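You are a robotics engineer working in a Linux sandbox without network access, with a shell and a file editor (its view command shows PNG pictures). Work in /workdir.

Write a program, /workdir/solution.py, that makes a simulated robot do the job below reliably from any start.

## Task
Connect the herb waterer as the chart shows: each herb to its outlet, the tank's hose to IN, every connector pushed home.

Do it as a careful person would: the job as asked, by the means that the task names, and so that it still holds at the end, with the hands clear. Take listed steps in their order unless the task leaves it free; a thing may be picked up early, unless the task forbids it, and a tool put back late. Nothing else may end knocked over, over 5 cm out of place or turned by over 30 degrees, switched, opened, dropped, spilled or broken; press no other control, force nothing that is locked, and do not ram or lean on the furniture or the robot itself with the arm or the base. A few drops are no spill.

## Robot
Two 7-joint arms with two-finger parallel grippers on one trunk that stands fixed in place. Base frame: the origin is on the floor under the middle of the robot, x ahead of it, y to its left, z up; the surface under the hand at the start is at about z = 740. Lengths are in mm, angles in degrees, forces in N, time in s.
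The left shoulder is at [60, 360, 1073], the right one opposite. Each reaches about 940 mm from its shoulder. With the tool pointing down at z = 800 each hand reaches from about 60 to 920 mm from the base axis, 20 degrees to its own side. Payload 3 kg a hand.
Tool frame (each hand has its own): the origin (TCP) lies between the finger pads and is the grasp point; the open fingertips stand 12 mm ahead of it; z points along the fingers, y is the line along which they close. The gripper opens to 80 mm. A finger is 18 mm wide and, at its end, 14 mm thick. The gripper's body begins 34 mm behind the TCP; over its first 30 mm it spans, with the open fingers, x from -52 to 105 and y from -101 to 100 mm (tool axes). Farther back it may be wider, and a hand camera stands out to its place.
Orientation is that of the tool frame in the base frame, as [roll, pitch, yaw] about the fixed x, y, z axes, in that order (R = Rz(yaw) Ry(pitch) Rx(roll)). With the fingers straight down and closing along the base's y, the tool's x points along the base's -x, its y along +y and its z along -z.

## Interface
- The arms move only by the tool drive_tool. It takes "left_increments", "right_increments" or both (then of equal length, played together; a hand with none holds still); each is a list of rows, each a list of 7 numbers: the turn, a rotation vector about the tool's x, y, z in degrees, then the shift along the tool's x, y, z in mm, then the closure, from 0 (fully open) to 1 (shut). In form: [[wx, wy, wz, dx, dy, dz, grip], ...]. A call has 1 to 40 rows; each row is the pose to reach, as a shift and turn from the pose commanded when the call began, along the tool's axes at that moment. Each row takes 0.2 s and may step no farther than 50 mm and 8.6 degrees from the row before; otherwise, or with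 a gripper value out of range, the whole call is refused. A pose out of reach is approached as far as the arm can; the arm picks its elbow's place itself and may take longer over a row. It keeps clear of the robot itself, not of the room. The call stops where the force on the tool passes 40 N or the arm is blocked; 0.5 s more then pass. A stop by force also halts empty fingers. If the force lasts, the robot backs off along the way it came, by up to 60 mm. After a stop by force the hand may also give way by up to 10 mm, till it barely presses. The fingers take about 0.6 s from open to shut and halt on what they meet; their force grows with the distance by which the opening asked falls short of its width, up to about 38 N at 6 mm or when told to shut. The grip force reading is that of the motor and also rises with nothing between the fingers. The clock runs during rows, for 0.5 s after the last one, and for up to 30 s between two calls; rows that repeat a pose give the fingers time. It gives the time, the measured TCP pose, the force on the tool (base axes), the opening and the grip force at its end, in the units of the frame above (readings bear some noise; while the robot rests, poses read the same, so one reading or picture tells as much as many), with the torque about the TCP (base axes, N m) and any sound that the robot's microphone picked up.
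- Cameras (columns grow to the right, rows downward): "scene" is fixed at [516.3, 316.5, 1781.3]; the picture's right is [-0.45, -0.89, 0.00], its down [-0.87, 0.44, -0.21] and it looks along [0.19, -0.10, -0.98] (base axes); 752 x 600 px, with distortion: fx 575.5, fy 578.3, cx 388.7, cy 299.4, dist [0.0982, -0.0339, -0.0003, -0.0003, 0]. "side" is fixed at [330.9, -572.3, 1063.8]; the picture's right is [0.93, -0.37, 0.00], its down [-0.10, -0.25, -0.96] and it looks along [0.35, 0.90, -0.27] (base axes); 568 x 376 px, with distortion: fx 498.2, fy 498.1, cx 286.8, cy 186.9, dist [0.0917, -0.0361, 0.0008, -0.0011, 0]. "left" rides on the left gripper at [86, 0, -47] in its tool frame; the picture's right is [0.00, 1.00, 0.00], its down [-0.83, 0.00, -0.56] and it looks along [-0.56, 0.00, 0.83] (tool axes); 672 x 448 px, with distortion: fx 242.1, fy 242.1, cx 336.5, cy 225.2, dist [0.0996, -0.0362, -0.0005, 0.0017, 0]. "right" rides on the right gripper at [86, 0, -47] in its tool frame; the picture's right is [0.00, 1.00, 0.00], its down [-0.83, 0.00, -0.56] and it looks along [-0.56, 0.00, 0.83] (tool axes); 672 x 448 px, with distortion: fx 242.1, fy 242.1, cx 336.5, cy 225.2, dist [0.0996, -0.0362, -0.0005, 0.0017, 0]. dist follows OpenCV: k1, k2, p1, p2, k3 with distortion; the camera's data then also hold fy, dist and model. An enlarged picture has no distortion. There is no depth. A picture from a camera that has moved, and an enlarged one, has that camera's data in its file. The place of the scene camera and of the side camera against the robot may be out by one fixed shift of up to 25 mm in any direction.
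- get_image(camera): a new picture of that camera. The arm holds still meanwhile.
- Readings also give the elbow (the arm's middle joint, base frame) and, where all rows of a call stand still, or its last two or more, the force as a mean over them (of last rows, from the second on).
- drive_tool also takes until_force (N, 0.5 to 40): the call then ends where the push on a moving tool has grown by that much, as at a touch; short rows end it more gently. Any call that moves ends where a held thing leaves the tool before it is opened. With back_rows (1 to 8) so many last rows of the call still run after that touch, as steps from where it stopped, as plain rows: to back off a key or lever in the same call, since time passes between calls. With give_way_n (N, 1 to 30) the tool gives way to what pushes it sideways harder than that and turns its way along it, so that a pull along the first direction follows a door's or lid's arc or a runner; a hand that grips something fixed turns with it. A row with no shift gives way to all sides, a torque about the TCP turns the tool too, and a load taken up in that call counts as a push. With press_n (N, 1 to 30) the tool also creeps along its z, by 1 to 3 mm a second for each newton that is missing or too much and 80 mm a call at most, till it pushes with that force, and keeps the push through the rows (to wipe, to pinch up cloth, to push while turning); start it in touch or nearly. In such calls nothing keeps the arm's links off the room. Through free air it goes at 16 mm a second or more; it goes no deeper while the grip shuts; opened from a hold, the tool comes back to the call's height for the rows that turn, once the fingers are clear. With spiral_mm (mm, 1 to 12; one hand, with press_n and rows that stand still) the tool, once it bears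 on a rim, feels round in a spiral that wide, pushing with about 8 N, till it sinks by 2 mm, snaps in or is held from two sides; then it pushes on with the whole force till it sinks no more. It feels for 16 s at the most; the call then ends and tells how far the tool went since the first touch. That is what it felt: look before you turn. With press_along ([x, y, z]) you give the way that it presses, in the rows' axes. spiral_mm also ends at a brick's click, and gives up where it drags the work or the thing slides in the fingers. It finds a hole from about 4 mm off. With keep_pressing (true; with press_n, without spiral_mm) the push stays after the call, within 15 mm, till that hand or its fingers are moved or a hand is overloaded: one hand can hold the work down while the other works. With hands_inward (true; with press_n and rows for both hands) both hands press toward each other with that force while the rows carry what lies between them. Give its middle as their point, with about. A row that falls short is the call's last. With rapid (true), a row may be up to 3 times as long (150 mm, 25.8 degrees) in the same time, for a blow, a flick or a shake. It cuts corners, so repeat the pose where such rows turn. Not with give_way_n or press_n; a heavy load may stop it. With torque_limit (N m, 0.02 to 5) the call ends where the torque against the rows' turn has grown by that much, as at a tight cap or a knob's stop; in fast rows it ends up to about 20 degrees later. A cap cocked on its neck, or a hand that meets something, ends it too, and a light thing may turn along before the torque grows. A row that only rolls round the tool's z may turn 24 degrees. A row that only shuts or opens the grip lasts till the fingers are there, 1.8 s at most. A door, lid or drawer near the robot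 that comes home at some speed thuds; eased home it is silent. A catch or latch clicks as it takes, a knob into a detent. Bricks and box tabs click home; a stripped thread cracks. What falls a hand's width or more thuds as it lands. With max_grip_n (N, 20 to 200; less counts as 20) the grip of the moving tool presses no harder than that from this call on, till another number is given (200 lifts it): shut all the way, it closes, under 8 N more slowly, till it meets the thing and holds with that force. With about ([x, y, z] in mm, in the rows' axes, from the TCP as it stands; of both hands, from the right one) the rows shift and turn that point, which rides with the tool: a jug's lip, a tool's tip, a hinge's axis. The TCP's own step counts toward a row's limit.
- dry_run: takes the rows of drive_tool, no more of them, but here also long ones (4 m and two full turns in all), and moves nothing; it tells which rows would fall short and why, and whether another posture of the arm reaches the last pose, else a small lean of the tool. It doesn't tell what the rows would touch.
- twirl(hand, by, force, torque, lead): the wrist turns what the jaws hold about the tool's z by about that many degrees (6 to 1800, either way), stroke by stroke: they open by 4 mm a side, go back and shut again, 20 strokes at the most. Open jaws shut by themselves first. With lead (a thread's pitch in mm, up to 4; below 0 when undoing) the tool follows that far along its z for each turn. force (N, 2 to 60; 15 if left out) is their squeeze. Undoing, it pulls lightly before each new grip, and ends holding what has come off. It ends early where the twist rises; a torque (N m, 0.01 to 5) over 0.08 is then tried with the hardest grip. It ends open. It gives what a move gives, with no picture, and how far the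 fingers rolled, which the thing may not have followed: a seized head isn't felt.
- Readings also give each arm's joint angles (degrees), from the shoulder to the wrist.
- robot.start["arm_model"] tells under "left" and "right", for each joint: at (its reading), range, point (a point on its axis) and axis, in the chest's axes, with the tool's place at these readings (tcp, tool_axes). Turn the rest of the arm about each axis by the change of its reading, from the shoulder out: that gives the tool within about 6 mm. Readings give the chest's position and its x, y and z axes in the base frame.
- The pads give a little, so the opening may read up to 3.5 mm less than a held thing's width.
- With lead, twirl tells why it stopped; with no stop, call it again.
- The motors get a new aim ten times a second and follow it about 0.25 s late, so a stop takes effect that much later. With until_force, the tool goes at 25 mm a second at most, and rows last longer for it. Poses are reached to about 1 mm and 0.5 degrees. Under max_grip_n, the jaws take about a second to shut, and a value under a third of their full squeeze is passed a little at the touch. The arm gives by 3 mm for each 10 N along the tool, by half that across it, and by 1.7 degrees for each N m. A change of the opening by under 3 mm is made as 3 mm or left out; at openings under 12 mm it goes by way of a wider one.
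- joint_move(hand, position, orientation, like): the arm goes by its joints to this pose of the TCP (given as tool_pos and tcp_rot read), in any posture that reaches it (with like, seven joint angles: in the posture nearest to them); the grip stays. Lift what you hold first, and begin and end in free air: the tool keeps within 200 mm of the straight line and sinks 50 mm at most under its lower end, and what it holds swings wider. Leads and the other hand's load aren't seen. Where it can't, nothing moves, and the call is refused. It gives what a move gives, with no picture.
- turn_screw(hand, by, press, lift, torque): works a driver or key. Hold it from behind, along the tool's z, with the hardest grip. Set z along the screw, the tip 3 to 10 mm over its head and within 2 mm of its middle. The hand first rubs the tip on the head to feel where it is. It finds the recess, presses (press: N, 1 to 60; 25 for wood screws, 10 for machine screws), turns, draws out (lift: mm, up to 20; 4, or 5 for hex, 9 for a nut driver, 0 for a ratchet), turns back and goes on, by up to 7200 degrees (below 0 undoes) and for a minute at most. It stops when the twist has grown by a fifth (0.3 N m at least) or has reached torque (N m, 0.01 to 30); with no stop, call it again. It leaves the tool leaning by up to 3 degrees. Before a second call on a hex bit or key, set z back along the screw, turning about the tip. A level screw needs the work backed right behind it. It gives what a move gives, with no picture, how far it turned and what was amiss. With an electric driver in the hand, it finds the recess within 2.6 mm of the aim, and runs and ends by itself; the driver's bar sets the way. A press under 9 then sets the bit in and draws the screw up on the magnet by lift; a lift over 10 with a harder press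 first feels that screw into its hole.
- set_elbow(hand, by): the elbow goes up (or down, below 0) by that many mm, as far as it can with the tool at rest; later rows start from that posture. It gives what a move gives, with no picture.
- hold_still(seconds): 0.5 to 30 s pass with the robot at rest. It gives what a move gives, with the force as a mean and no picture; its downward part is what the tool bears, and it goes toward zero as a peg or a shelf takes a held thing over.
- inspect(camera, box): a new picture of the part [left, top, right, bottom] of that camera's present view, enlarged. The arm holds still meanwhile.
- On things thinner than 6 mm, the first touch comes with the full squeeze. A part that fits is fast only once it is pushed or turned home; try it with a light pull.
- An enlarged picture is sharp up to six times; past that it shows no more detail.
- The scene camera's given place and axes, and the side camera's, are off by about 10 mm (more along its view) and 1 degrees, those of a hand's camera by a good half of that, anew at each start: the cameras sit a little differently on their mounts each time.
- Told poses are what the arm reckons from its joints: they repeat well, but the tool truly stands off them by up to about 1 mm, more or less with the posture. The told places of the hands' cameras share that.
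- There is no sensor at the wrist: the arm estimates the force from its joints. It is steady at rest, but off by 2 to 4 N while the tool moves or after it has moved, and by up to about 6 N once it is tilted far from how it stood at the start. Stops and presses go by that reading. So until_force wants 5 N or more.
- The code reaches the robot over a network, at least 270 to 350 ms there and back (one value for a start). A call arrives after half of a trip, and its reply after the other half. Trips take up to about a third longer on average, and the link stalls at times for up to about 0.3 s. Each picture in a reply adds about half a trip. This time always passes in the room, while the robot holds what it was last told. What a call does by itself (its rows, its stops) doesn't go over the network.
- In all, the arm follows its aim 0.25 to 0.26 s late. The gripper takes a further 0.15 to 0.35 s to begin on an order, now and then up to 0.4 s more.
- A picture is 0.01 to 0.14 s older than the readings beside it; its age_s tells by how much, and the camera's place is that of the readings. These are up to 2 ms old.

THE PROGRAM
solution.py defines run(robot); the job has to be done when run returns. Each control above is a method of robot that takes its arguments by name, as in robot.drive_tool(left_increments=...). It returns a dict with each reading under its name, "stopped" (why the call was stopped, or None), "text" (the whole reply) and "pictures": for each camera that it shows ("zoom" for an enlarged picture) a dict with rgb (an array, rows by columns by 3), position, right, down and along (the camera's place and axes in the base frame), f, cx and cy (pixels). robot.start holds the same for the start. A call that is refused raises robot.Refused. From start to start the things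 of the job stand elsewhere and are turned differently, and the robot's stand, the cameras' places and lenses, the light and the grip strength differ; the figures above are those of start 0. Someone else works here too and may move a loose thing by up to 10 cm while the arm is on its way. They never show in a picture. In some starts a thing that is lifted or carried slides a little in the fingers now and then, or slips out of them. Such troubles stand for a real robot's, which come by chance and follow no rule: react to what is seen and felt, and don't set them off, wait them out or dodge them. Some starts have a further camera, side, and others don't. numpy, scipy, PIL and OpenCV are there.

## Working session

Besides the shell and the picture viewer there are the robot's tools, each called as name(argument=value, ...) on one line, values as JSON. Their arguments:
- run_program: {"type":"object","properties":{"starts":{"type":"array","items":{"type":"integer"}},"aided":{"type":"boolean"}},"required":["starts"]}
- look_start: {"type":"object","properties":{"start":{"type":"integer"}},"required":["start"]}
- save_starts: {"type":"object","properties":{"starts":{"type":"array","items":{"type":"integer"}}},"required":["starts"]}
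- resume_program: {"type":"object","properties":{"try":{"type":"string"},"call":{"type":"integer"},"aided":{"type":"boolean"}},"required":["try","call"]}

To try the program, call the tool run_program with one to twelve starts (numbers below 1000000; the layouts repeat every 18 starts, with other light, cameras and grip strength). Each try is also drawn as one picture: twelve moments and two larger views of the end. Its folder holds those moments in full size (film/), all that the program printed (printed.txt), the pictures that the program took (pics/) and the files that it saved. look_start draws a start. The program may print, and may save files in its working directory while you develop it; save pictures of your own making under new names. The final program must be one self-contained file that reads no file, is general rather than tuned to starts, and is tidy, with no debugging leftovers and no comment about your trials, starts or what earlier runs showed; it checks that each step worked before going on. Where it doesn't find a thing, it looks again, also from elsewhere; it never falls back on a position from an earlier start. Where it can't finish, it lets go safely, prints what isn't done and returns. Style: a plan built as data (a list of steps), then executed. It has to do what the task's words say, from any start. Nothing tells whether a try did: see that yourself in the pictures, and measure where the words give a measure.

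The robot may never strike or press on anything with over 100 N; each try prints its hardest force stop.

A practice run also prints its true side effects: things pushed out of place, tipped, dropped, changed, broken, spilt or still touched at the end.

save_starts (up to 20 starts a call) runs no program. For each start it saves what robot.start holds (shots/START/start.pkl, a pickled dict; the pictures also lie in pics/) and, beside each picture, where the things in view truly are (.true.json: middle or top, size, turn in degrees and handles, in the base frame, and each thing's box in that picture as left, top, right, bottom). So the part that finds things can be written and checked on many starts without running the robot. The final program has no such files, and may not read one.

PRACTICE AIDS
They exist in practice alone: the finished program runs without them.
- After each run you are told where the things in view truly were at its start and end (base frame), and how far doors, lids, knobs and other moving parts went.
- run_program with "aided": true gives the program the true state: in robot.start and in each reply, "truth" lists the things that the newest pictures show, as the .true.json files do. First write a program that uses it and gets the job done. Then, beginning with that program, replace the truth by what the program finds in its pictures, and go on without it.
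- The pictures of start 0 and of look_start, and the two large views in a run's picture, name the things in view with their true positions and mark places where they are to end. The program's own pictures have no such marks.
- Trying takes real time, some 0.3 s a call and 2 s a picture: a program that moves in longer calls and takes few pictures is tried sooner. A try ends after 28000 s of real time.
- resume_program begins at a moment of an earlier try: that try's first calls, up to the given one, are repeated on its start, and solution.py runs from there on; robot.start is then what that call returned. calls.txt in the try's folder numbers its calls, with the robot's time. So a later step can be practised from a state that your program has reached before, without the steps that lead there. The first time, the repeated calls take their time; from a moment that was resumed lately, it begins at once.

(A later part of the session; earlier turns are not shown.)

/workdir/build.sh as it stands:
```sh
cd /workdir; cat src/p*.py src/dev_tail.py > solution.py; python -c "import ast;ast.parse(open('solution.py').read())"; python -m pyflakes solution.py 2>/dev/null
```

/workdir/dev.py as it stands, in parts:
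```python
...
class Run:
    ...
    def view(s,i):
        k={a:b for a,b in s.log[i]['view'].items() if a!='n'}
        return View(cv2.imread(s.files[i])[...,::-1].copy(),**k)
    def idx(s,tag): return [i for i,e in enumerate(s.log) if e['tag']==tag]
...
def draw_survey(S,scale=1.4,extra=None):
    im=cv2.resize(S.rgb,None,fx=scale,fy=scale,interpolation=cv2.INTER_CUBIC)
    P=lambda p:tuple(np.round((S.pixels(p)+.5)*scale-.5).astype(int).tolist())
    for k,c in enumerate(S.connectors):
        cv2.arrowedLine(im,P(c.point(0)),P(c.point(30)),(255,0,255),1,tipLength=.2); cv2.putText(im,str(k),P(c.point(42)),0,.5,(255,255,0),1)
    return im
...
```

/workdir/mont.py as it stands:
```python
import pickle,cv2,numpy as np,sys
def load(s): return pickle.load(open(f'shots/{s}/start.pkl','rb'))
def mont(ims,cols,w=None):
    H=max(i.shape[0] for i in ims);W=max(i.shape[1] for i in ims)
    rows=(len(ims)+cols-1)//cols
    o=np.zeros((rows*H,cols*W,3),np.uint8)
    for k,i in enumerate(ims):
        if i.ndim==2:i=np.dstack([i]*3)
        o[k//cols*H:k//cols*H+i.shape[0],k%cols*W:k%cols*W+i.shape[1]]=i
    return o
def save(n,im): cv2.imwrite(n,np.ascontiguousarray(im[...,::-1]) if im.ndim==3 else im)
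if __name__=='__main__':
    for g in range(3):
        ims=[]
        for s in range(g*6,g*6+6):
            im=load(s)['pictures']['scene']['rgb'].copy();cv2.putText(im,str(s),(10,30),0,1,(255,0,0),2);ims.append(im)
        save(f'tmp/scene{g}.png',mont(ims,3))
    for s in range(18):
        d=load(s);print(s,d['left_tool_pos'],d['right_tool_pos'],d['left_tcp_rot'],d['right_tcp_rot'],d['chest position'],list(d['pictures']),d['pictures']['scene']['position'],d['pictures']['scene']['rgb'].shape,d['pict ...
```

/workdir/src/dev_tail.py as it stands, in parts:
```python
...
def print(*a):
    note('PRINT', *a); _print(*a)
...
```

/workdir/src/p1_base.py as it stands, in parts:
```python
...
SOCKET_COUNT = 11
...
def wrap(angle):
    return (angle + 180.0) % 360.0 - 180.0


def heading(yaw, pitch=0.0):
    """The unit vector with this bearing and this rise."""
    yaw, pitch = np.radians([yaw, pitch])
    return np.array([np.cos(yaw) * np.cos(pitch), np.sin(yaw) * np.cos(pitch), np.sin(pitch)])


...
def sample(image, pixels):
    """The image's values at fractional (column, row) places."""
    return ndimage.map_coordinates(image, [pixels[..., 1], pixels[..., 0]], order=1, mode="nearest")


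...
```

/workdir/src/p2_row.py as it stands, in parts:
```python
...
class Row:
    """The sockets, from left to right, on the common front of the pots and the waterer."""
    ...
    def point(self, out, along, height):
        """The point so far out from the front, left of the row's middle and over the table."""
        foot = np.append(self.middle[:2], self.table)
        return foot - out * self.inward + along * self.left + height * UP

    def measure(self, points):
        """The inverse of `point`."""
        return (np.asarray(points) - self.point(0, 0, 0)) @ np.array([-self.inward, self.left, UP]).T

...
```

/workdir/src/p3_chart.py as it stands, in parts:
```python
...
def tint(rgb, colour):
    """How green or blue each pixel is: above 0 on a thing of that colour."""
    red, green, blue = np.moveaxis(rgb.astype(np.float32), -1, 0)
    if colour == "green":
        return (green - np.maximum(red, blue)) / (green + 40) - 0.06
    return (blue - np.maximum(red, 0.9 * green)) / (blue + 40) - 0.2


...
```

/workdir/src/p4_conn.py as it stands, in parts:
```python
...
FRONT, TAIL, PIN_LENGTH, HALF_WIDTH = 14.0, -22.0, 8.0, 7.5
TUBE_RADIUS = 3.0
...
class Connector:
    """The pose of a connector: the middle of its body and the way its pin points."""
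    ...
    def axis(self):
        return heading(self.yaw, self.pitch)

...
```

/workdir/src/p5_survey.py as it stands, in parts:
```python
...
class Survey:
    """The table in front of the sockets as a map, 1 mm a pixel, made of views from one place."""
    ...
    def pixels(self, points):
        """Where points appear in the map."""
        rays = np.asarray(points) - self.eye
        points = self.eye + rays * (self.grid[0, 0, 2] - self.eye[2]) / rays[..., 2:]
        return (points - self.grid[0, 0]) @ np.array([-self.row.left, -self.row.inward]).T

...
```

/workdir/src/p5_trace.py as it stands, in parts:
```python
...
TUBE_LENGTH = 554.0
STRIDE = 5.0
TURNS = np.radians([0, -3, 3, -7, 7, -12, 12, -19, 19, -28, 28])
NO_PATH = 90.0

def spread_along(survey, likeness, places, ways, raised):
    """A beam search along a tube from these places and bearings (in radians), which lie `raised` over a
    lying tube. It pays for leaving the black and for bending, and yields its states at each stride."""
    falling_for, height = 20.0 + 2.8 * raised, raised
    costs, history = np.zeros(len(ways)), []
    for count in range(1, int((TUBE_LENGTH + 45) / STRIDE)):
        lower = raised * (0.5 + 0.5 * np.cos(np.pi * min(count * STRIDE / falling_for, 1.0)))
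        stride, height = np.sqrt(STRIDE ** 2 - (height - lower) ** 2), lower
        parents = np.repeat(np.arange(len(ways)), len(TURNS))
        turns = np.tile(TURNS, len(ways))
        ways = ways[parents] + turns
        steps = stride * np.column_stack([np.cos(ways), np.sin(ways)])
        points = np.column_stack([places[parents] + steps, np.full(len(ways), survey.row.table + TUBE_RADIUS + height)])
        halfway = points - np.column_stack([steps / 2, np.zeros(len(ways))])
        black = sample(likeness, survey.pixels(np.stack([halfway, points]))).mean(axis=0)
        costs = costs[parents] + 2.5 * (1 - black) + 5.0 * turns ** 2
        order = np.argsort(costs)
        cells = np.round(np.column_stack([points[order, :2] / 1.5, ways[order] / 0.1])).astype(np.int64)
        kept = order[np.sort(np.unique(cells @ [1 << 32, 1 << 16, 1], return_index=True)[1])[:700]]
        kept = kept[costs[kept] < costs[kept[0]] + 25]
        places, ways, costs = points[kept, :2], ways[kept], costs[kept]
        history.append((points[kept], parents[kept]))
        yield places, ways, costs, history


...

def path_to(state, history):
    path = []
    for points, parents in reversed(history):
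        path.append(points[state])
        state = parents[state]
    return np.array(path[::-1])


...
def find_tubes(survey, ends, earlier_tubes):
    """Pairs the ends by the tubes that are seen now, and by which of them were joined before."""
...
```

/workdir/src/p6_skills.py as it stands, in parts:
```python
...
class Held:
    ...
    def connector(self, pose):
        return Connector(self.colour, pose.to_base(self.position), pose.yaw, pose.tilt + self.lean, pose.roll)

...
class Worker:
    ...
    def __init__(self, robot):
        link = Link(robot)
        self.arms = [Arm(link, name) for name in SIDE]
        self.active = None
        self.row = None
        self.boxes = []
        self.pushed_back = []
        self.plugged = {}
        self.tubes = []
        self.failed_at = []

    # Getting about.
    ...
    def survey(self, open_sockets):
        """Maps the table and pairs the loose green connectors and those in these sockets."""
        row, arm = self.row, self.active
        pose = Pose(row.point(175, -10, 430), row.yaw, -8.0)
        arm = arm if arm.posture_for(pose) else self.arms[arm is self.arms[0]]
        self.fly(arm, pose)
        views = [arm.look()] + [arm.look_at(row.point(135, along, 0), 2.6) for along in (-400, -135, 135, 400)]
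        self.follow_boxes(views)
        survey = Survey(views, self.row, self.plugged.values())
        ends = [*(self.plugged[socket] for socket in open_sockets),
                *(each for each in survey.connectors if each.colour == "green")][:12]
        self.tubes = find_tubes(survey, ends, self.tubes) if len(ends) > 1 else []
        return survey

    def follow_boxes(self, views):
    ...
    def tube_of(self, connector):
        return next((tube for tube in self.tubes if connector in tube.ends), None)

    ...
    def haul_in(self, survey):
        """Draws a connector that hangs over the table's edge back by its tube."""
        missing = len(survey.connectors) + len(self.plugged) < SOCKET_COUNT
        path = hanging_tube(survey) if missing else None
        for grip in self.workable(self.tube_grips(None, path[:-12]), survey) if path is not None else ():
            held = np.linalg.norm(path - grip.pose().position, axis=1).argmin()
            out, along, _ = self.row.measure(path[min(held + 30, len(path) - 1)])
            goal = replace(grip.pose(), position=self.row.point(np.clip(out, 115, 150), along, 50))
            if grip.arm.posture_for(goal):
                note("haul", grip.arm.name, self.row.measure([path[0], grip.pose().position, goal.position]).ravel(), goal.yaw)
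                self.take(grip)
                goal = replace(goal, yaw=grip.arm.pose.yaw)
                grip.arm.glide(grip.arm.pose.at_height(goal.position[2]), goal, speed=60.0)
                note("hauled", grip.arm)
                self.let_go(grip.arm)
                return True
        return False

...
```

View /workdir/tmp/a.png

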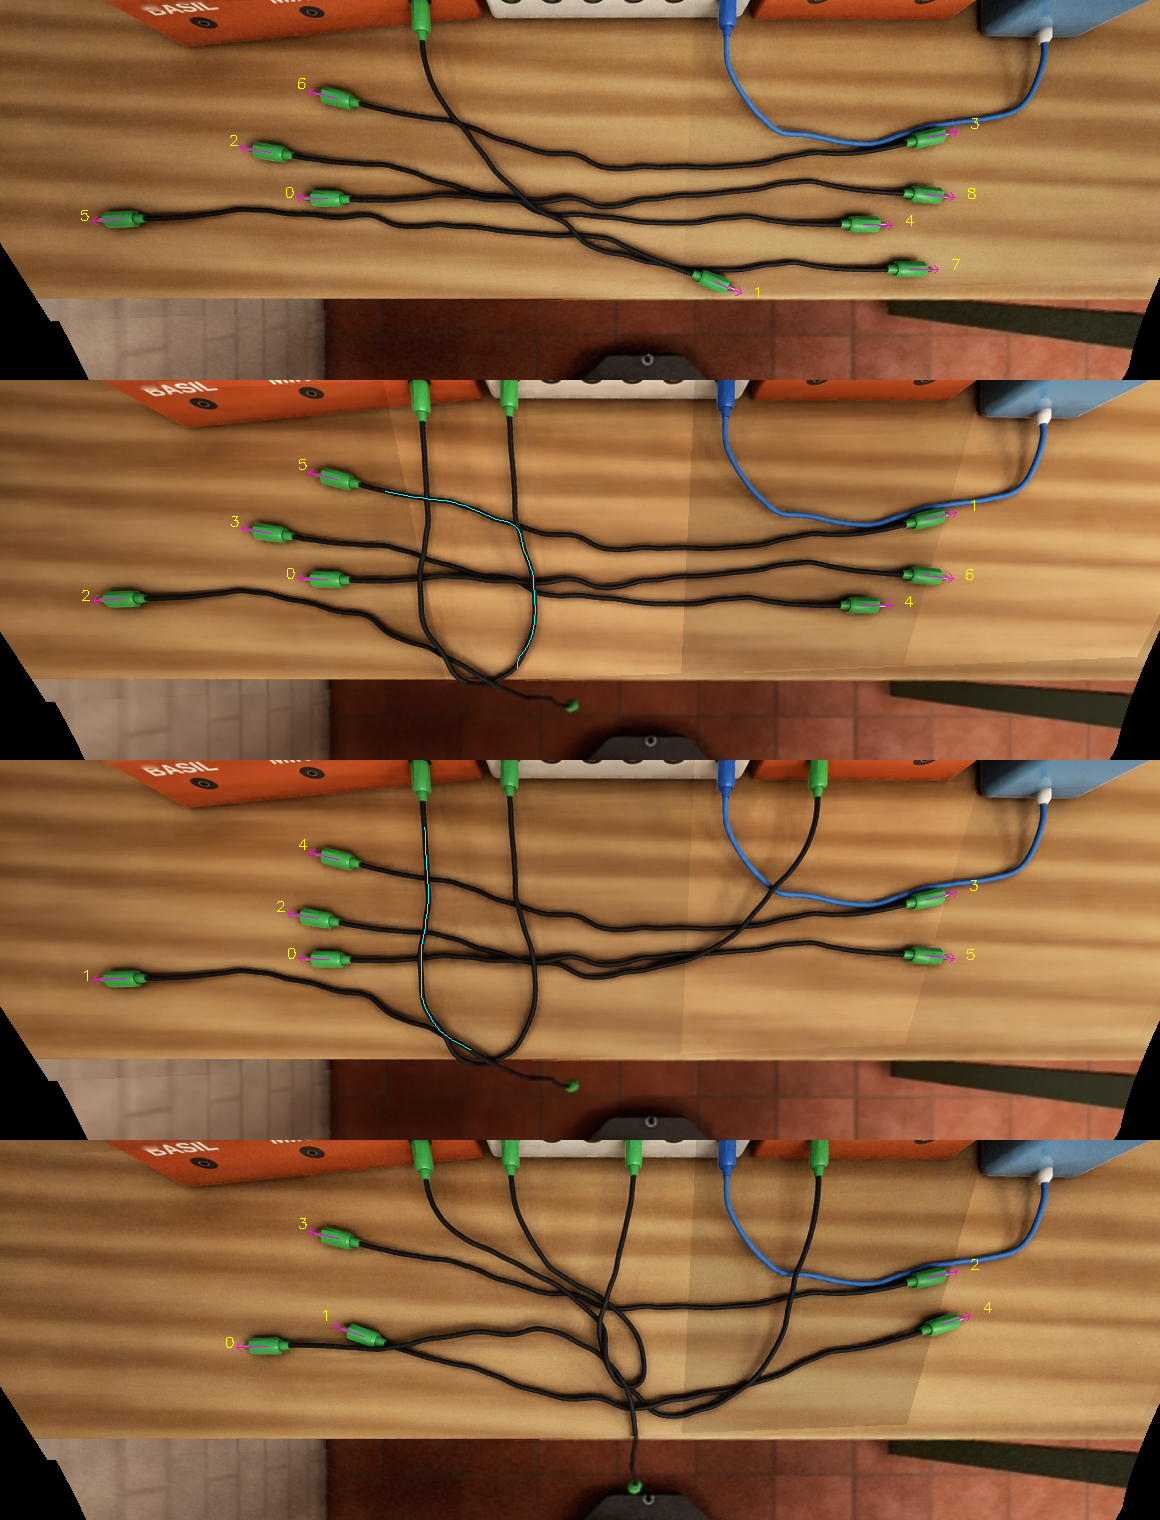

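```bash
cd /workdir && cat dev.py sv.py t2.py; ls runs; cat runs/019_start1/events.txt | cut -c1-220 | head -80
```

```text
import pickle,glob,re,sys,os,time
from mont import mont,save
_parts=sorted(glob.glob('src/p*.py'))
for _p in _parts: exec(compile(open(_p).read(),_p,'exec'),globals())
np.set_printoptions(precision=1,suppress=True,linewidth=220)
class Run:
    def __init__(s,d):
        s.d=d if '/' in d else 'runs/'+d
        L=pickle.load(open(s.d+'/log.pkl','rb')); s.log=L['log']; s.notes=L['notes']
        s.files=[f for f in sorted(glob.glob(s.d+'/pics/*.png'),key=lambda f:int(os.path.basename(f).split('_')[0])) if not os.path.basename(f).startswith('000_') and re.search('_(left|right|zoom).png',f)]
        if len(s.files)!=len(s.log): s.files=s.files[len(s.files)-len(s.log):]
    def view(s,i):
        k={a:b for a,b in s.log[i]['view'].items() if a!='n'}
        return View(cv2.imread(s.files[i])[...,::-1].copy(),**k)
    def idx(s,tag): return [i for i,e in enumerate(s.log) if e['tag']==tag]
    def views(s,tag): return [s.view(i) for i in s.idx(tag)]
    def pose(s,i): return Pose(**s.log[i]['pose'])
def draw_survey(S,scale=1.4,extra=None):
    im=cv2.resize(S.rgb,None,fx=scale,fy=scale,interpolation=cv2.INTER_CUBIC)
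    P=lambda p:tuple(np.round((S.pixels(p)+.5)*scale-.5).astype(int).tolist())
    for k,c in enumerate(S.connectors):
        cv2.arrowedLine(im,P(c.point(0)),P(c.point(30)),(255,0,255),1,tipLength=.2); cv2.putText(im,str(k),P(c.point(42)),0,.5,(255,255,0),1)
    return im
def note(*a): pass
def draw_fit(c,v,size=70,px=400,extra=()):
    s=v.scale_at(c.position); m=v.project(c.position); k=px/(size*s)
    M=np.array([[-k,0,px/2+k*m[0]],[0,-k,px/2+k*m[1]]])
    im=cv2.warpAffine(v.rgb,M,(px,px),flags=cv2.INTER_CUBIC)
    for cc,col in [(c,(255,0,255))]+[(e,(255,255,0)) for e in extra]:
        for corners,_ in outlines(cc,v):
            cv2.polylines(im,[np.round(16*(corners@M[:,:2].T+M[:,2])).astype(np.int32)],True,col,1,cv2.LINE_AA,4)
    return im
def groups(r,tag):
    I=r.idx(tag); G=[]
    for i in I:
        if G and G[-1][-1]==i-1 and not (tag=='survey' and len(G[-1])==5): G[-1].append(i)
        else: G.append([i])
    return G
from dev import *
# usage: sv.py run step indices...
r=Run(sys.argv[1]);row=Row(r.notes['sockets']);I=r.idx('survey');ims=[]
g=plane_grid(row.point(-40,540,3),-row.left,-row.inward,1100,370,float(sys.argv[2]))
for k in (map(int,sys.argv[3:]) if sys.argv[3:] else range(len(I)//5)):
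    im=mosaic([r.view(i) for i in I[5*k:5*k+5]],g)[0];cv2.putText(im,str(k),(5,im.shape[0]-8),0,.7,(255,255,0),2);ims.append(im)
save('tmp/a.png',mont(ims,1 if float(sys.argv[2])<1 else 2))
from dev import *
r=Run('019_start2'); I=r.idx('find_sockets')
for k in range(0,len(I),3): print(len(socket_chain([p for i in I[k:k+3] for p in spot_sockets(r.view(i),740)])))
r=Run('019_start1'); I=r.idx('survey'); row=Row(r.notes['sockets'])
print(read_chart(r.view(r.idx('read_chart')[0]),[r.view(i) for i in r.idx('read_chart')[1:4]],row))
S0=row.sockets.copy(); S0[:3,0]=680; row=Row(S0)
ims=[]
for k in (3,4,5,6):
    vs=[r.view(i) for i in I[5*k:5*k+5]]; e=r.log[I[5*k]]
    discs=np.array([d for v in vs for d in spot_sockets(v,row.table)])
    t=time.time(); print(match_box(r.notes['sockets'][:3],[0,1],discs)-r.notes['sockets'][:3],time.time()-t)
    S=Survey(vs,row,[Connector(c,e['sockets'][s]-14*row.inward,row.yaw) for s,c in e['plugged'].items()])
    p=hanging_tube(S); print(S.edge,len(S.connectors),None if p is None else len(p))
    im=draw_survey(S,1.0)
    if p is not None: cv2.polylines(im,[np.round(S.pixels(p)).astype(np.int32)],False,(0,255,255),1)
    ims.append(im)
save('tmp/a.png',mont(ims,1))
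002_start0
003_start0
004_start0
005_start0
006_start12
006_start9
007_start12
008_start0
009_start0
010_start0
011_start0
012_start0
013_start0
014_start0
015_start0
016_start0
017_start0
018_start0
019_start1
019_start2
020_start1
[50 p28 t72] MOVE the tank's hose t 8 [ 63.1 -53.3   7.5] 89 [90, 90, 90, 90, 90] 11
[50 p28 t72] rake [ 47.9 -57.3  19.5] left
[61 p33 t99] MOVE the tank's hose t 8 [138.5 -54.2   7.5] 102 [90, 90, 90, 90, 90] 11
[66 p35 t116] close [140.2 -54.7   8.6] 101.24 -0.62 0.80
[70 p35 t124] gripped right [138.7 -62.1  20.9] [101.6  28.1   0. ] F[0.3 1.8 2.9] o14.1
[76 p38 t134] held [ 0.1  0.8 -0.9] -0.09 -1.03 -0.12 0.66 box [ 0.1  0.4 -0.2] -0.10
[80 p38 t147] push 30.00 [1.3 0.1 0. ] -0.43 [-2.1 -0.6 -1.3] [ 0.  -0.3  0.3]
[84 p39 t152] gap -0.00
[91 p44 t158] MOVE pot 3 to outlet 1 2 [200.8 228.9   7.5] 86 [90, 90, 90, 90, 90] 10
[96 p46 t176] close [202.4 228.7   7.6] 86.90 0.84 0.92
[100 p46 t184] gripped left [203.2 221.3  20.8] [87.2 28.1 -0.4] F[ 1.   0.  -0.8] o14.1
[106 p49 t193] held [-0.   0.5  0.4] -0.05 -2.34 -0.06 0.84 box [0.1 0.1 0.4] 0.01
[110 p49 t208] push 30.00 [15.3 -2.2  0. ] -0.44 [-16.9  -6.3   2.5] [-0.1  0.   0. ]
[115 p49 t216] PRINT pot 3 to outlet 1 (from the left): the left hand does not reach [605. 283. 875.]
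[124 p54 t225] MOVE pot 3 to outlet 1 3 [ 256.4 -317.3    7.5] 270 [50, 90, 50, 90, 89] 9
[129 p56 t242] close [ 256.6 -317.1    7.9] 270.00 -1.37 0.91
[133 p56 t250] gripped right [ 256.1 -309.7   20.4] [-89.9  27.8   0.2] F[0.6 0.1 2.9] o14.1
[139 p59 t259] held [0.1 0.3 0.4] -0.02 0.04 -0.17 0.82 box [ 0.1 -0.6 -0.2] 0.15
[143 p59 t273] push 30.00 [0.7 0.8 0.7] -0.66 [-1.   2.4 -0.2] [-0.2 -0.1  0.2]
[147 p60 t278] gap 0.24
[154 p65 t283] MOVE pot 4 to outlet 4 9 [ 210.4 -271.6    7.5] 269 [90, 90, 90] 7
[158 p67 t298] close [ 210.6 -272.8    7.9] 268.54 -1.51 0.91
[162 p67 t305] gripped right [ 209.3 -265.6   21. ] [-91.4  28.1   0. ] F[1.5 0.6 3.5] o14.1
[168 p70 t314] held [ 0.1  0.5 -0.7] -0.01 -0.40 -0.11 0.83 box [ 0.3  0.2 -0.1] 0.01
[172 p70 t329] push 30.00 [ 8.   0.9 -0. ] -0.50 [-4.9  2.9 -1.2] [-0.2 -0.2 -0.2]
[176 p71 t335] gap -0.12
[183 p76 t341] MOVE pot 4 to outlet 4 6 [124.  265.2   7.5] 80 [44, 44, 69] 6
[188 p78 t359] close [125.5 264.7   8.6] 80.89 -0.86 0.93
[192 p78 t367] gripped left [126.6 257.7  21.6] [81.2 28.2 -0.3] F[ 0.1 -0.3  0.5] o13.7
[198 p81 t376] held [-0.   0.6 -0.5] -0.00 -1.16 -0.06 0.84 box [0.8 0.5 0.6] 0.08
[202 p81 t391] push 30.00 [6.8 0.1 0.2] -0.76 [-4.3  1.   0.2] [-0.1 -0.1 -0.2]
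[206 p82 t397] gap -0.12
[213 p87 t403] MOVE pot 2 to outlet 5 1 [162.9 220.8   7.6] 70 [64, 90] 5
[218 p89 t417] close [164.5 220.5   8.1] 70.72 0.97 0.81
[222 p89 t424] gripped left [167.  213.1  20.9] [71.  28.  -0.3] F[-0.9  0.7  0.3] o14.1
[228 p92 t433] held [-0.   0.7  1.9] 0.12 4.54 -0.03 0.89 box [ 5.9 -2.7 -0. ] 3.57
[231 p92 t447] push 30.00 [11.7  4.1  0.9] -0.60 [-23.7   4.5   2.8] [ 0.3 -0.1 -0. ]
[236 p92 t456] PRINT pot 2 to outlet 5 (from the left): the left hand does not reach [608. 377. 875.]
[240 p92 t462] PRINT pot 2 to outlet 5 (from the left): the left hand does not reach [ 500.  120. 1170.]
[244 p92 t467] PRINT pot 2 to outlet 5 (from the left): the left hand does not reach [ 500.  120. 1170.]
[248 p92 t472] PRINT pot 2 to outlet 5 (from the left): the left hand does not reach [ 500.  120. 1170.]
[252 p92 t477] PRINT pot 2 to outlet 5 (from the left): the left hand does not reach [ 500.  120. 1170.]
[256 p92 t482] PRINT pot 2 to outlet 5 (from the left): the left hand does not reach [ 500.  120. 1170.]
[260 p92 t486] PRINT pot 2 to outlet 5 (from the left): the left hand does not reach [ 500.  120. 1170.]
[264 p92 t492] PRINT pot 2 to outlet 5 (from the left): the left hand does not reach [ 500.  120. 1170.]
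[268 p92 t497] PRINT pot 5 to outlet 2 (from the left): the left hand does not reach [ 500.  120. 1170.]
[272 p92 t501] PRINT pot 5 to outlet 2 (from the left): the left hand does not reach [ 500.  120. 1170.]
[276 p92 t506] PRINT pot 5 to outlet 2 (from the left): the left hand does not reach [ 500.  120. 1170.]
[280 p92 t511] PRINT pot 5 to outlet 2 (from the left): the left hand does not reach [ 500.  120. 1170.]
[284 p92 t516] PRINT pot 5 to outlet 2 (from the left): the left hand does not reach [ 500.  120. 1170.]
[288 p92 t521] PRINT pot 5 to outlet 2 (from the left): the left hand does not reach [ 500.  120. 1170.]
[292 p92 t526] PRINT pot 5 to outlet 2 (from the left): the left hand does not reach [ 500.  120. 1170.]
[296 p92 t531] PRINT pot 5 to outlet 2 (from the left): the left hand does not reach [ 500.  120. 1170.]
[300 p92 t536] PRINT pot 1 to outlet 3 (from the left): the left hand does not reach [ 500.  120. 1170.]
[304 p92 t541] PRINT pot 1 to outlet 3 (from the left): the left hand does not reach [ 500.  120. 1170.]
[308 p92 t545] PRINT pot 1 to outlet 3 (from the left): the left hand does not reach [ 500.  120. 1170.]
[312 p92 t550] PRINT pot 1 to outlet 3 (from the left): the left hand does not reach [ 500.  120. 1170.]
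[316 p92 t555] PRINT pot 1 to outlet 3 (from the left): the left hand does not reach [ 500.  120. 1170.]
[320 p92 t560] PRINT pot 1 to outlet 3 (from the left): the left hand does not reach [ 500.  120. 1170.]
[324 p92 t565] PRINT pot 1 to outlet 3 (from the left): the left hand does not reach [ 500.  120. 1170.]
[328 p92 t570] PRINT pot 1 to outlet 3 (from the left): the left hand does not reach [ 500.  120. 1170.]
[332 p92 t575] PRINT pot 2 to outlet 5 (from the left): the left hand does not reach [608. 377. 875.]
[336 p92 t580] PRINT pot 3 to outlet 1 (from the left): the left hand does not reach [618. 277. 875.]
[340 p92 t586] PRINT pot 3 to outlet 1 (from the left): the left hand does not reach [623. 200. 875.]
[344 p92 t591] PRINT pot 4 to outlet 4 (from the left): the left hand does not reach [623.  86. 875.]
[348 p92 t597] PRINT the tank's hose to IN: the left hand does not reach [623.   0. 875.]
[352 p92 t602] PRINT pot 4 to outlet 4 (from the left): the left hand does not reach [621. -85. 874.]
[356 p92 t607] PRINT pot 2 to outlet 5 (from the left): the left hand does not reach [ 500.  120. 1170.]
[360 p92 t612] PRINT pot 2 to outlet 5 (from the left): the left hand does not reach [ 500.  120. 1170.]
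[364 p92 t618] PRINT pot 2 to outlet 5 (from the left): the left hand does not reach [ 500.  120. 1170.]
[368 p92 t623] PRINT pot 2 to outlet 5 (from the left): the left hand does not reach [ 500.  120. 1170.]
[372 p92 t628] PRINT pot 2 to outlet 5 (from the left): the left hand does not reach [ 500.  120. 1170.]
[376 p92 t633] PRINT pot 2 to outlet 5 (from the left): the left hand does not reach [ 500.  120. 1170.]
[380 p92 t638] PRINT pot 2 to outlet 5 (from the left): the left hand does not reach [ 500.  120. 1170.]
[384 p92 t642] PRINT pot 2 to outlet 5 (from the left): the left hand does not reach [ 500.  120. 1170.]
[388 p92 t647] PRINT pot 5 to outlet 2 (from the left): the left hand does not reach [ 500.  120. 1170.]
[392 p92 t653] PRINT pot 5 to outlet 2 (from the left): the left hand does not reach [ 500.  120. 1170.]
[396 p92 t657] PRINT pot 5 to outlet 2 (from the left): the left hand does not reach [ 500.  120. 1170.]
[400 p92 t662] PRINT pot 5 to outlet 2 (from the left): the left hand does not reach [ 500.  120. 1170.]
[404 p92 t667] PRINT pot 5 to outlet 2 (from the left): the left hand does not reach [ 500.  120. 1170.]
```

```bash
cd /workdir && python - <<'EOF'
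import re
p='src/p5_trace.py'; s=open(p).read()
a=s.index('def spread_along'); b=s.index('def path_to')
new='''def spread_along(survey, likeness, start):
    """A beam search along the tube behind a connector. It pays for leaving the black and for bending,
    and yields its places, bearings (in radians), costs and history at each stride."""
    raised = start.position[2] - survey.row.table - TUBE_RADIUS
    places = start.point(TAIL)[None, :2] + np.outer([0, -1.5, 1.5], heading(start.yaw + 90)[:2])
    ways, costs, history = np.full(3, np.radians(start.yaw + 180)), np.zeros(3), []
    falling_for, height = 20.0 + 2.8 * raised, raised
    for count in range(1, int((TUBE_LENGTH + 45) / STRIDE)):
        lower = raised * (0.5 + 0.5 * np.cos(np.pi * min(count * STRIDE / falling_for, 1.0)))
        stride, height = np.sqrt(STRIDE ** 2 - (height - lower) ** 2), lower
        parents = np.repeat(np.arange(len(ways)), len(TURNS))
        turns = np.tile(TURNS, len(ways))
        ways = ways[parents] + turns
        steps = stride * np.column_stack([np.cos(ways), np.sin(ways)])
        points = np.column_stack([places[parents] + steps, np.full(len(ways), survey.row.table + TUBE_RADIUS + height)])
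        halfway = points - np.column_stack([steps / 2, np.zeros(len(ways))])
        black = sample(likeness, survey.pixels(np.stack([halfway, points]))).mean(axis=0)
        costs = costs[parents] + 2.5 * (1 - black) + 5.0 * turns ** 2
        order = np.argsort(costs)
        cells = np.round(np.column_stack([points[order, :2] / 1.5, ways[order] / 0.1])).astype(np.int64)
        kept = order[np.sort(np.unique(cells @ [1 << 32, 1 << 16, 1], return_index=True)[1])[:700]]
        kept = kept[costs[kept] < costs[kept[0]] + 25]
        places, ways, costs = points[kept, :2], ways[kept], costs[kept]
        history.append((points[kept], parents[kept]))
        yield places, ways, costs, history


def follow_tube(survey, start, goals, likeness):
    """For each goal the cost and the points of the likeliest tube of the known length from the start's
    boot to the goal's."""
    leeway = 4.0 + 0.2 * (start.position[2] - survey.row.table - TUBE_RADIUS)
    best = [(NO_PATH, None)] * len(goals)
    for places, ways, costs, history in spread_along(survey, likeness, start):
        length = len(history) * STRIDE
        for index, goal in enumerate(goals if length >= TUBE_LENGTH - 50 else ()):
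            gaps = goal.point(TAIL)[:2] - places
            ahead, beside = gaps @ goal.axis[:2], gaps @ heading(goal.yaw + 90)[:2]
            totals = (costs + (beside / 3) ** 2 + (np.maximum(np.abs(ahead) - 4, 0) / 2) ** 2
                      + (wrap(np.degrees(ways) - goal.yaw) / 20) ** 2 + ((length + ahead - TUBE_LENGTH) / leeway) ** 2)
            if totals.min() < best[index][0]:
                best[index] = (totals.min(), path_to(totals.argmin(), history))
    return best


def hanging_tube(survey, other_end):
    """The points, from the table's edge on, of a tube whose one connector is seen to hang over it, or None."""
    green = (tint(cv2.GaussianBlur(survey.rgb, (0, 0), 0.7), "green") > 0.05) & survey.beyond
    crowding = cv2.GaussianBlur(green.astype(np.float32), (0, 0), 3.0)
    if crowding.max() < 0.4:
        return None
    hanging = survey.points(np.array(np.unravel_index(crowding.argmax(), crowding.shape)[::-1]))
    least, path = NO_PATH, None
    for _, ways, costs, history in spread_along(survey, survey.middles, other_end):
        points = history[-1][0]
        gaps = hanging - points
        totals = (costs - 0.3 * len(history) + np.linalg.norm(gaps, axis=1) / 20
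                  + (wrap(np.degrees(np.arctan2(gaps[:, 1], gaps[:, 0]) - ways)) / 20) ** 2)
        totals[survey.row.measure(points)[:, 0] < survey.edge - 10] = np.inf
        if totals.min() < least:
            least, path = totals.min(), path_to(totals.argmin(), history)[::-1]
    return path


'''
open(p,'w').write(s[:a]+new+s[b:])

p='src/p6_skills.py'; s=open(p).read()
s=s.replace('''        self.tubes = find_tubes(survey, ends, self.tubes) if len(ends) > 1 else []
''','''        self.tubes = find_tubes(survey, ends, self.tubes) if len(ends) > 1 else []
        self.unpaired = [end for end in ends if not self.tube_of(end)]
''')
s=s.replace('''        self.tubes = []
        self.failed_at''','''        self.tubes = []
        self.unpaired = []
        self.failed_at''')
s=s.replace('''        missing = len(survey.connectors) + len(self.plugged) < SOCKET_COUNT
        path = hanging_tube(survey) if missing else None
''','''        path = hanging_tube(survey, self.unpaired[0]) if self.unpaired else None
''')
open(p,'w').write(s)
EOF
cat > t2.py <<'EOF'
from dev import *
r=Run('019_start1'); I=r.idx('survey'); row=Row(r.notes['sockets'])
S0=row.sockets.copy(); S0[:3,0]=680; row=Row(S0)
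ims=[]
for k,opens in ((4,[]),(5,[9]),(6,[])):
    vs=[r.view(i) for i in I[5*k:5*k+5]]; e=r.log[I[5*k]]
    pl={s:Connector(c,e['sockets'][s]-14*row.inward,row.yaw) for s,c in e['plugged'].items()}
    S=Survey(vs,row,list(pl.values()))
    if k==6: opens=[6]
    ends=[pl[s] for s in opens]+[c for c in S.connectors if c.colour=='green']
    tubes=find_tubes(S,ends,[]); odd=[e for e in ends if not any(e in t.ends for t in tubes)]
    print([round(t.sureness) for t in tubes],len(ends),[row.measure(o.position) for o in odd])
    im=draw_survey(S,1.0)
    for t in tubes: cv2.polylines(im,[np.round(S.pixels(t.path)).astype(np.int32)],False,(255,255,0),1)
    if odd:
        p=hanging_tube(S,odd[0]); print(S.edge,len(S.connectors),None if p is None else len(p))
        if p is not None: cv2.polylines(im,[np.round(S.pixels(p)).astype(np.int32)],False,(0,255,255),1)
    ims.append(im)
save('tmp/a.png',mont(ims,1))
EOF
python t2.py; sh build.sh
```

```text
[81, 79, 75] 7 [array([199. , 452.3,   7.5])]
280.0 7 68
[11, 11, 20] 7 [array([198.9, 451.7,   7.5])]
280.0 6 68
[4, 4, 17] 6 []
```

View /workdir/tmp/a.png

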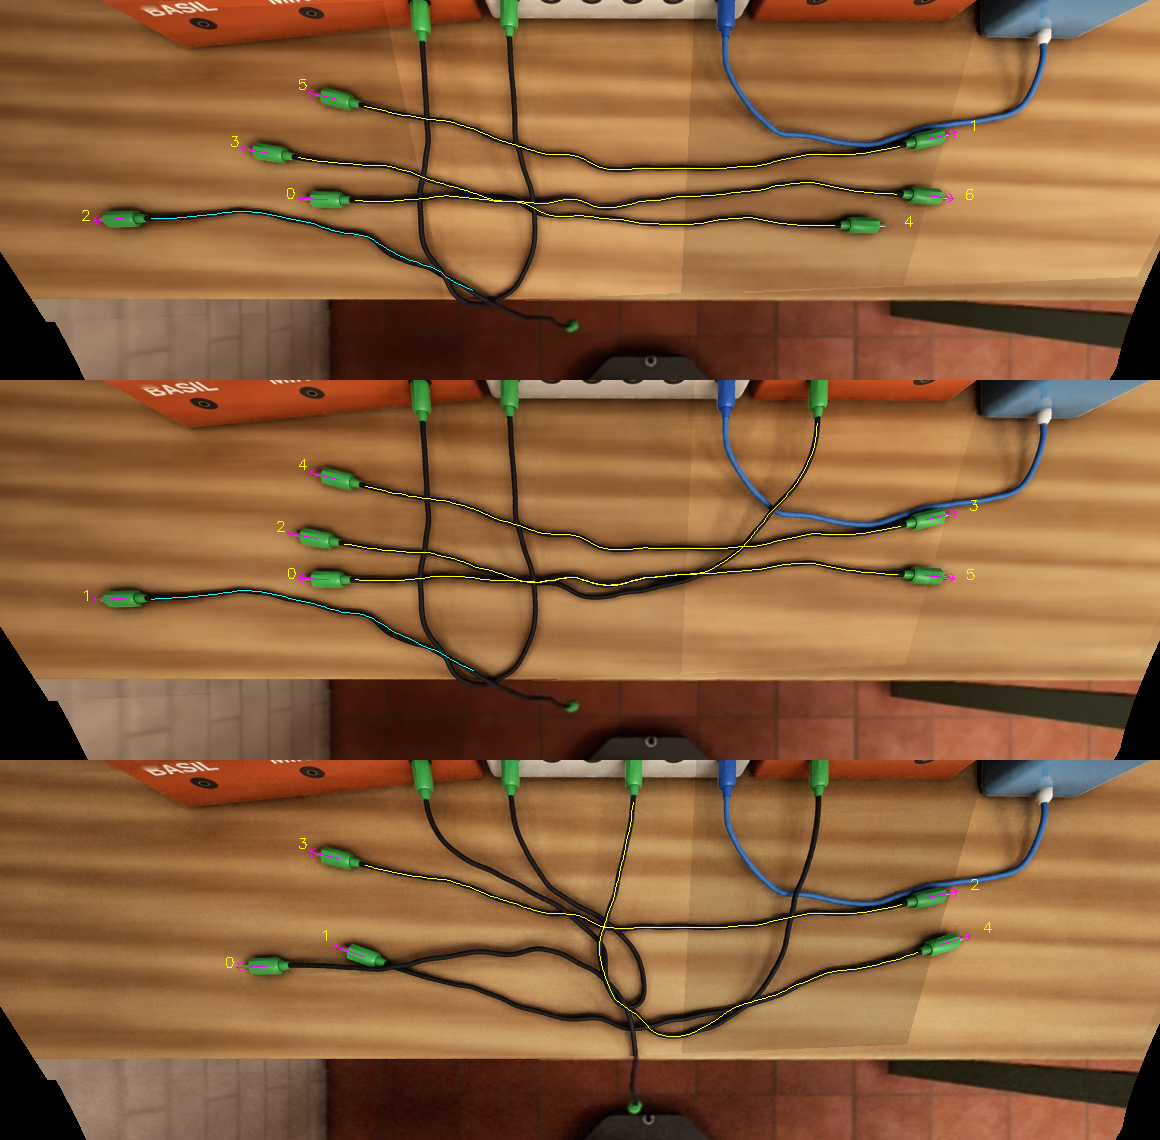

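run_program(starts=[1,2,4])

```text
start 1: the program ran to its end; ended at 1226 s after 629 calls; force stops 1, the hardest at 41 N; side effects: none; picture: runs/021_start1/film.png
truly, at the start (base frame, mm): black tube middle [446.0, 61.0, 743.0]; green connector middle [464.0, 357.0, 748.0], turned 152.0 degrees; green connector middle [428.0, -235.0, 748.0], turned 168.0 degrees; black tube middle [470.0, 293.0, 744.0]; green connector middle [479.0, 589.0, 748.0], turned 160.0 degrees; green connector middle [418.0, 2.0, 748.0], turned -106.0 degrees; black tube middle [503.0, 90.0, 744.0]; green connector middle [499.0, 386.0, 748.0], turned 171.0 degrees; green connector middle [504.0, -206.0, 748.0], turned 165.0 degrees; black tube middle [498.0, 150.0, 743.0]; green connector middle [545.0, 442.0, 748.0], turned 161.0 degrees; green connector middle [474.0, -144.0, 748.0], turned 168.0 degrees; black tube middle [579.0, 90.0, 743.0]; green connector middle [599.0, 386.0, 748.0], turned 164.0 degrees; green connector middle [560.0, -206.0, 748.0], turned 172.0 degrees; blue hose middle [609.0, -146.0, 745.0]
truly, at the end (base frame, mm): black tube middle [556.0, 68.0, 765.0]; green connector middle [668.0, 86.0, 780.0], turned 3.0 degrees; green connector middle [667.0, -85.0, 780.0], turned 96.0 degrees; black tube middle [554.0, 234.0, 766.0]; green connector middle [665.0, 289.0, 781.0], turned 115.0 degrees; green connector middle [668.0, 200.0, 780.0], turned 134.0 degrees; black tube middle [546.0, 236.0, 770.0]; green connector middle [666.0, 389.0, 780.0], turned 10.0 degrees; green connector middle [668.0, 48.0, 780.0], turned 157.0 degrees; black tube middle [570.0, 34.0, 767.0]; green connector middle [668.0, 162.0, 780.0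], turned 147.0 degrees; green connector middle [667.0, -184.0, 780.0], turned -104.0 degrees; black tube middle [574.0, 260.0, 757.0]; green connector middle [667.0, 489.0, 780.0], turned -91.0 degrees; green connector middle [668.0, 123.0, 780.0], turned 60.0 degrees; blue hose middle [586.0, -158.0, 751.0]
the tank's hose to IN: the left hand does not reach [613. 383. 811.]
pot 3 to outlet 1 (from the left): the left hand does not reach [623. 201. 875.]
pot 3 to outlet 1 (from the left): the connector stays 10.8 mm short of home
pot 4 to outlet 4 (from the left): the left hand does not reach [620. 382. 812.]
All connectors are home.

start 2: the program ran to its end; ended at 1882 s after 974 calls; force stops 0; side effects: none; picture: runs/021_start2/film.png
truly, at the start (base frame, mm): black tube middle [428.0, 185.0, 743.0]; green connector middle [424.0, 482.0, 748.0], turned 169.0 degrees; green connector middle [433.0, -112.0, 748.0], turned 176.0 degrees; black tube middle [477.0, 204.0, 743.0]; green connector middle [477.0, 501.0, 748.0], turned 168.0 degrees; green connector middle [476.0, -92.0, 748.0], turned 175.0 degrees; black tube middle [526.0, 146.0, 743.0]; green connector middle [513.0, 442.0, 748.0], turned 158.0 degrees; green connector middle [540.0, -151.0, 748.0], turned 160.0 degrees; black tube middle [558.0, 305.0, 743.0]; green connector middle [572.0, 602.0, 748.0], turned 151.0 degrees; green connector middle [546.0, 9.0, 748.0], turned 172.0 degrees; black tube middle [593.0, 166.0, 743.0]; green connector middle [637.0, 456.0, 748.0], turned 133.0 degrees; green connector middle [593.0, -130.0, 748.0], turned 171.0 degrees; blue hose middle [612.0, -94.0, 745.0]
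truly, at the end (base frame, mm): black tube middle [517.0, 294.0, 755.0]; green connector middle [667.0, 349.0, 780.0], turned -72.0 degrees; green connector middle [667.0, 250.0, 779.0], turned 168.0 degrees; black tube middle [582.0, 208.0, 767.0]; green connector middle [667.0, 447.0, 780.0], turned -35.0 degrees; green connector middle [667.0, -34.0, 780.0], turned -117.0 degrees; black tube middle [525.0, 164.0, 759.0]; green connector middle [667.0, 136.0, 779.0], turned 11.0 degrees; green connector middle [668.0, 98.0, 780.0], turned 155.0 degrees; black tube middle [540.0, 51.0, 756.0]; green connector middle [668.0, 212.0, 780.0], turned 28.0 degrees; green connector middle [667.0, -135.0, 780.0], turned 130.0 degrees; black tube middle [540.0, 275.0, 752.0]; green connector middle [655.0, 490.0, 748.0], turned -42.0 degrees; green connector middle [668.0, 173.0, 780.0], turned 113.0 degrees; blue hose middle [584.0, -105.0, 752.0]
the tank's hose to IN: the left hand does not reach [605. 439. 812.]
pot 3 to outlet 1 (from the left): the left hand does not reach [603. 338. 875.]
pot 3 to outlet 1 (from the left): the left hand does not reach [612. 439. 812.]
pot 2 to outlet 5 (from the left): the left hand does not reach [602. 430. 875.]
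pot 1 to outlet 3 (from the left): the left hand does not reach [622. 174. 875.]
pot 3 to outlet 1 (from the left): the connector stays 12.5 mm short of home
pot 3 to outlet 1 (from the left): the connector stays 4.4 mm short of home
Not done: pot 3 to outlet 1 (from the left); pot 1 to outlet 3 (from the left)

start 4: the program ran to its end; ended at 1383 s after 668 calls; force stops 1, the hardest at 41 N; side effects: none; picture: runs/021_start4/film.png
truly, at the start (base frame, mm): black tube middle [427.0, 126.0, 743.0]; green connector middle [425.0, 423.0, 748.0], turned 169.0 degrees; green connector middle [430.0, -171.0, 748.0], turned 176.0 degrees; black tube middle [472.0, 74.0, 743.0]; green connector middle [468.0, 371.0, 748.0], turned 168.0 degrees; green connector middle [476.0, -223.0, 748.0], turned 176.0 degrees; black tube middle [542.0, 78.0, 744.0]; green connector middle [639.0, 351.0, 748.0], turned -118.0 degrees; green connector middle [522.0, -215.0, 748.0], turned 169.0 degrees; black tube middle [516.0, 158.0, 744.0]; green connector middle [500.0, 454.0, 748.0], turned 173.0 degrees; green connector middle [539.0, -136.0, 748.0], turned 42.0 degrees; black tube middle [576.0, 98.0, 743.0]; green connector middle [586.0, 395.0, 748.0], turned 173.0 degrees; green connector middle [565.0, -198.0, 748.0], turned 166.0 degrees; blue hose middle [627.0, -141.0, 745.0]
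truly, at the end (base frame, mm): black tube middle [524.0, 217.0, 758.0]; green connector middle [667.0, 302.0, 780.0], turned 25.0 degrees; green connector middle [667.0, 201.0, 780.0], turned 138.0 degrees; black tube middle [532.0, 40.0, 754.0]; green connector middle [668.0, 88.0, 780.0], turned 1.0 degrees; green connector middle [668.0, -85.0, 780.0], turned 163.0 degrees; black tube middle [542.0, 246.0, 759.0]; green connector middle [668.0, 402.0, 780.0], turned -88.0 degrees; green connector middle [668.0, 50.0, 779.0], turned -93.0 degrees; black tube middle [540.0, 4.0, 759.0]; green connector middle [668.0, 163.0, 780.0], turned 15.0 degrees; green connector middle [667.0, -185.0, 780.0], turned 158.0 degrees; black tube middle [550.0, 296.0, 755.0]; green connector middle [668.0, 502.0, 780.0], turned -65.0 degrees; green connector middle [668.0, 125.0, 780.0], turned 161.0 degrees; blue hose middle [586.0, -153.0, 752.0]
the tank's hose to IN: the left hand does not reach [602. 387. 812.]
pot 3 to outlet 1 (from the left): the left hand does not reach [606. 387. 812.]
pot 2 to outlet 5 (from the left): the connector has not stayed in its socket
pot 2 to outlet 5 (from the left): the left hand does not reach [621. 398. 811.]
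pot 2 to outlet 5 (from the left): the connector has not stayed in its socket
pot 1 to outlet 3 (from the left): the left hand does not reach [623. 126. 875.]
All connectors are home.
```

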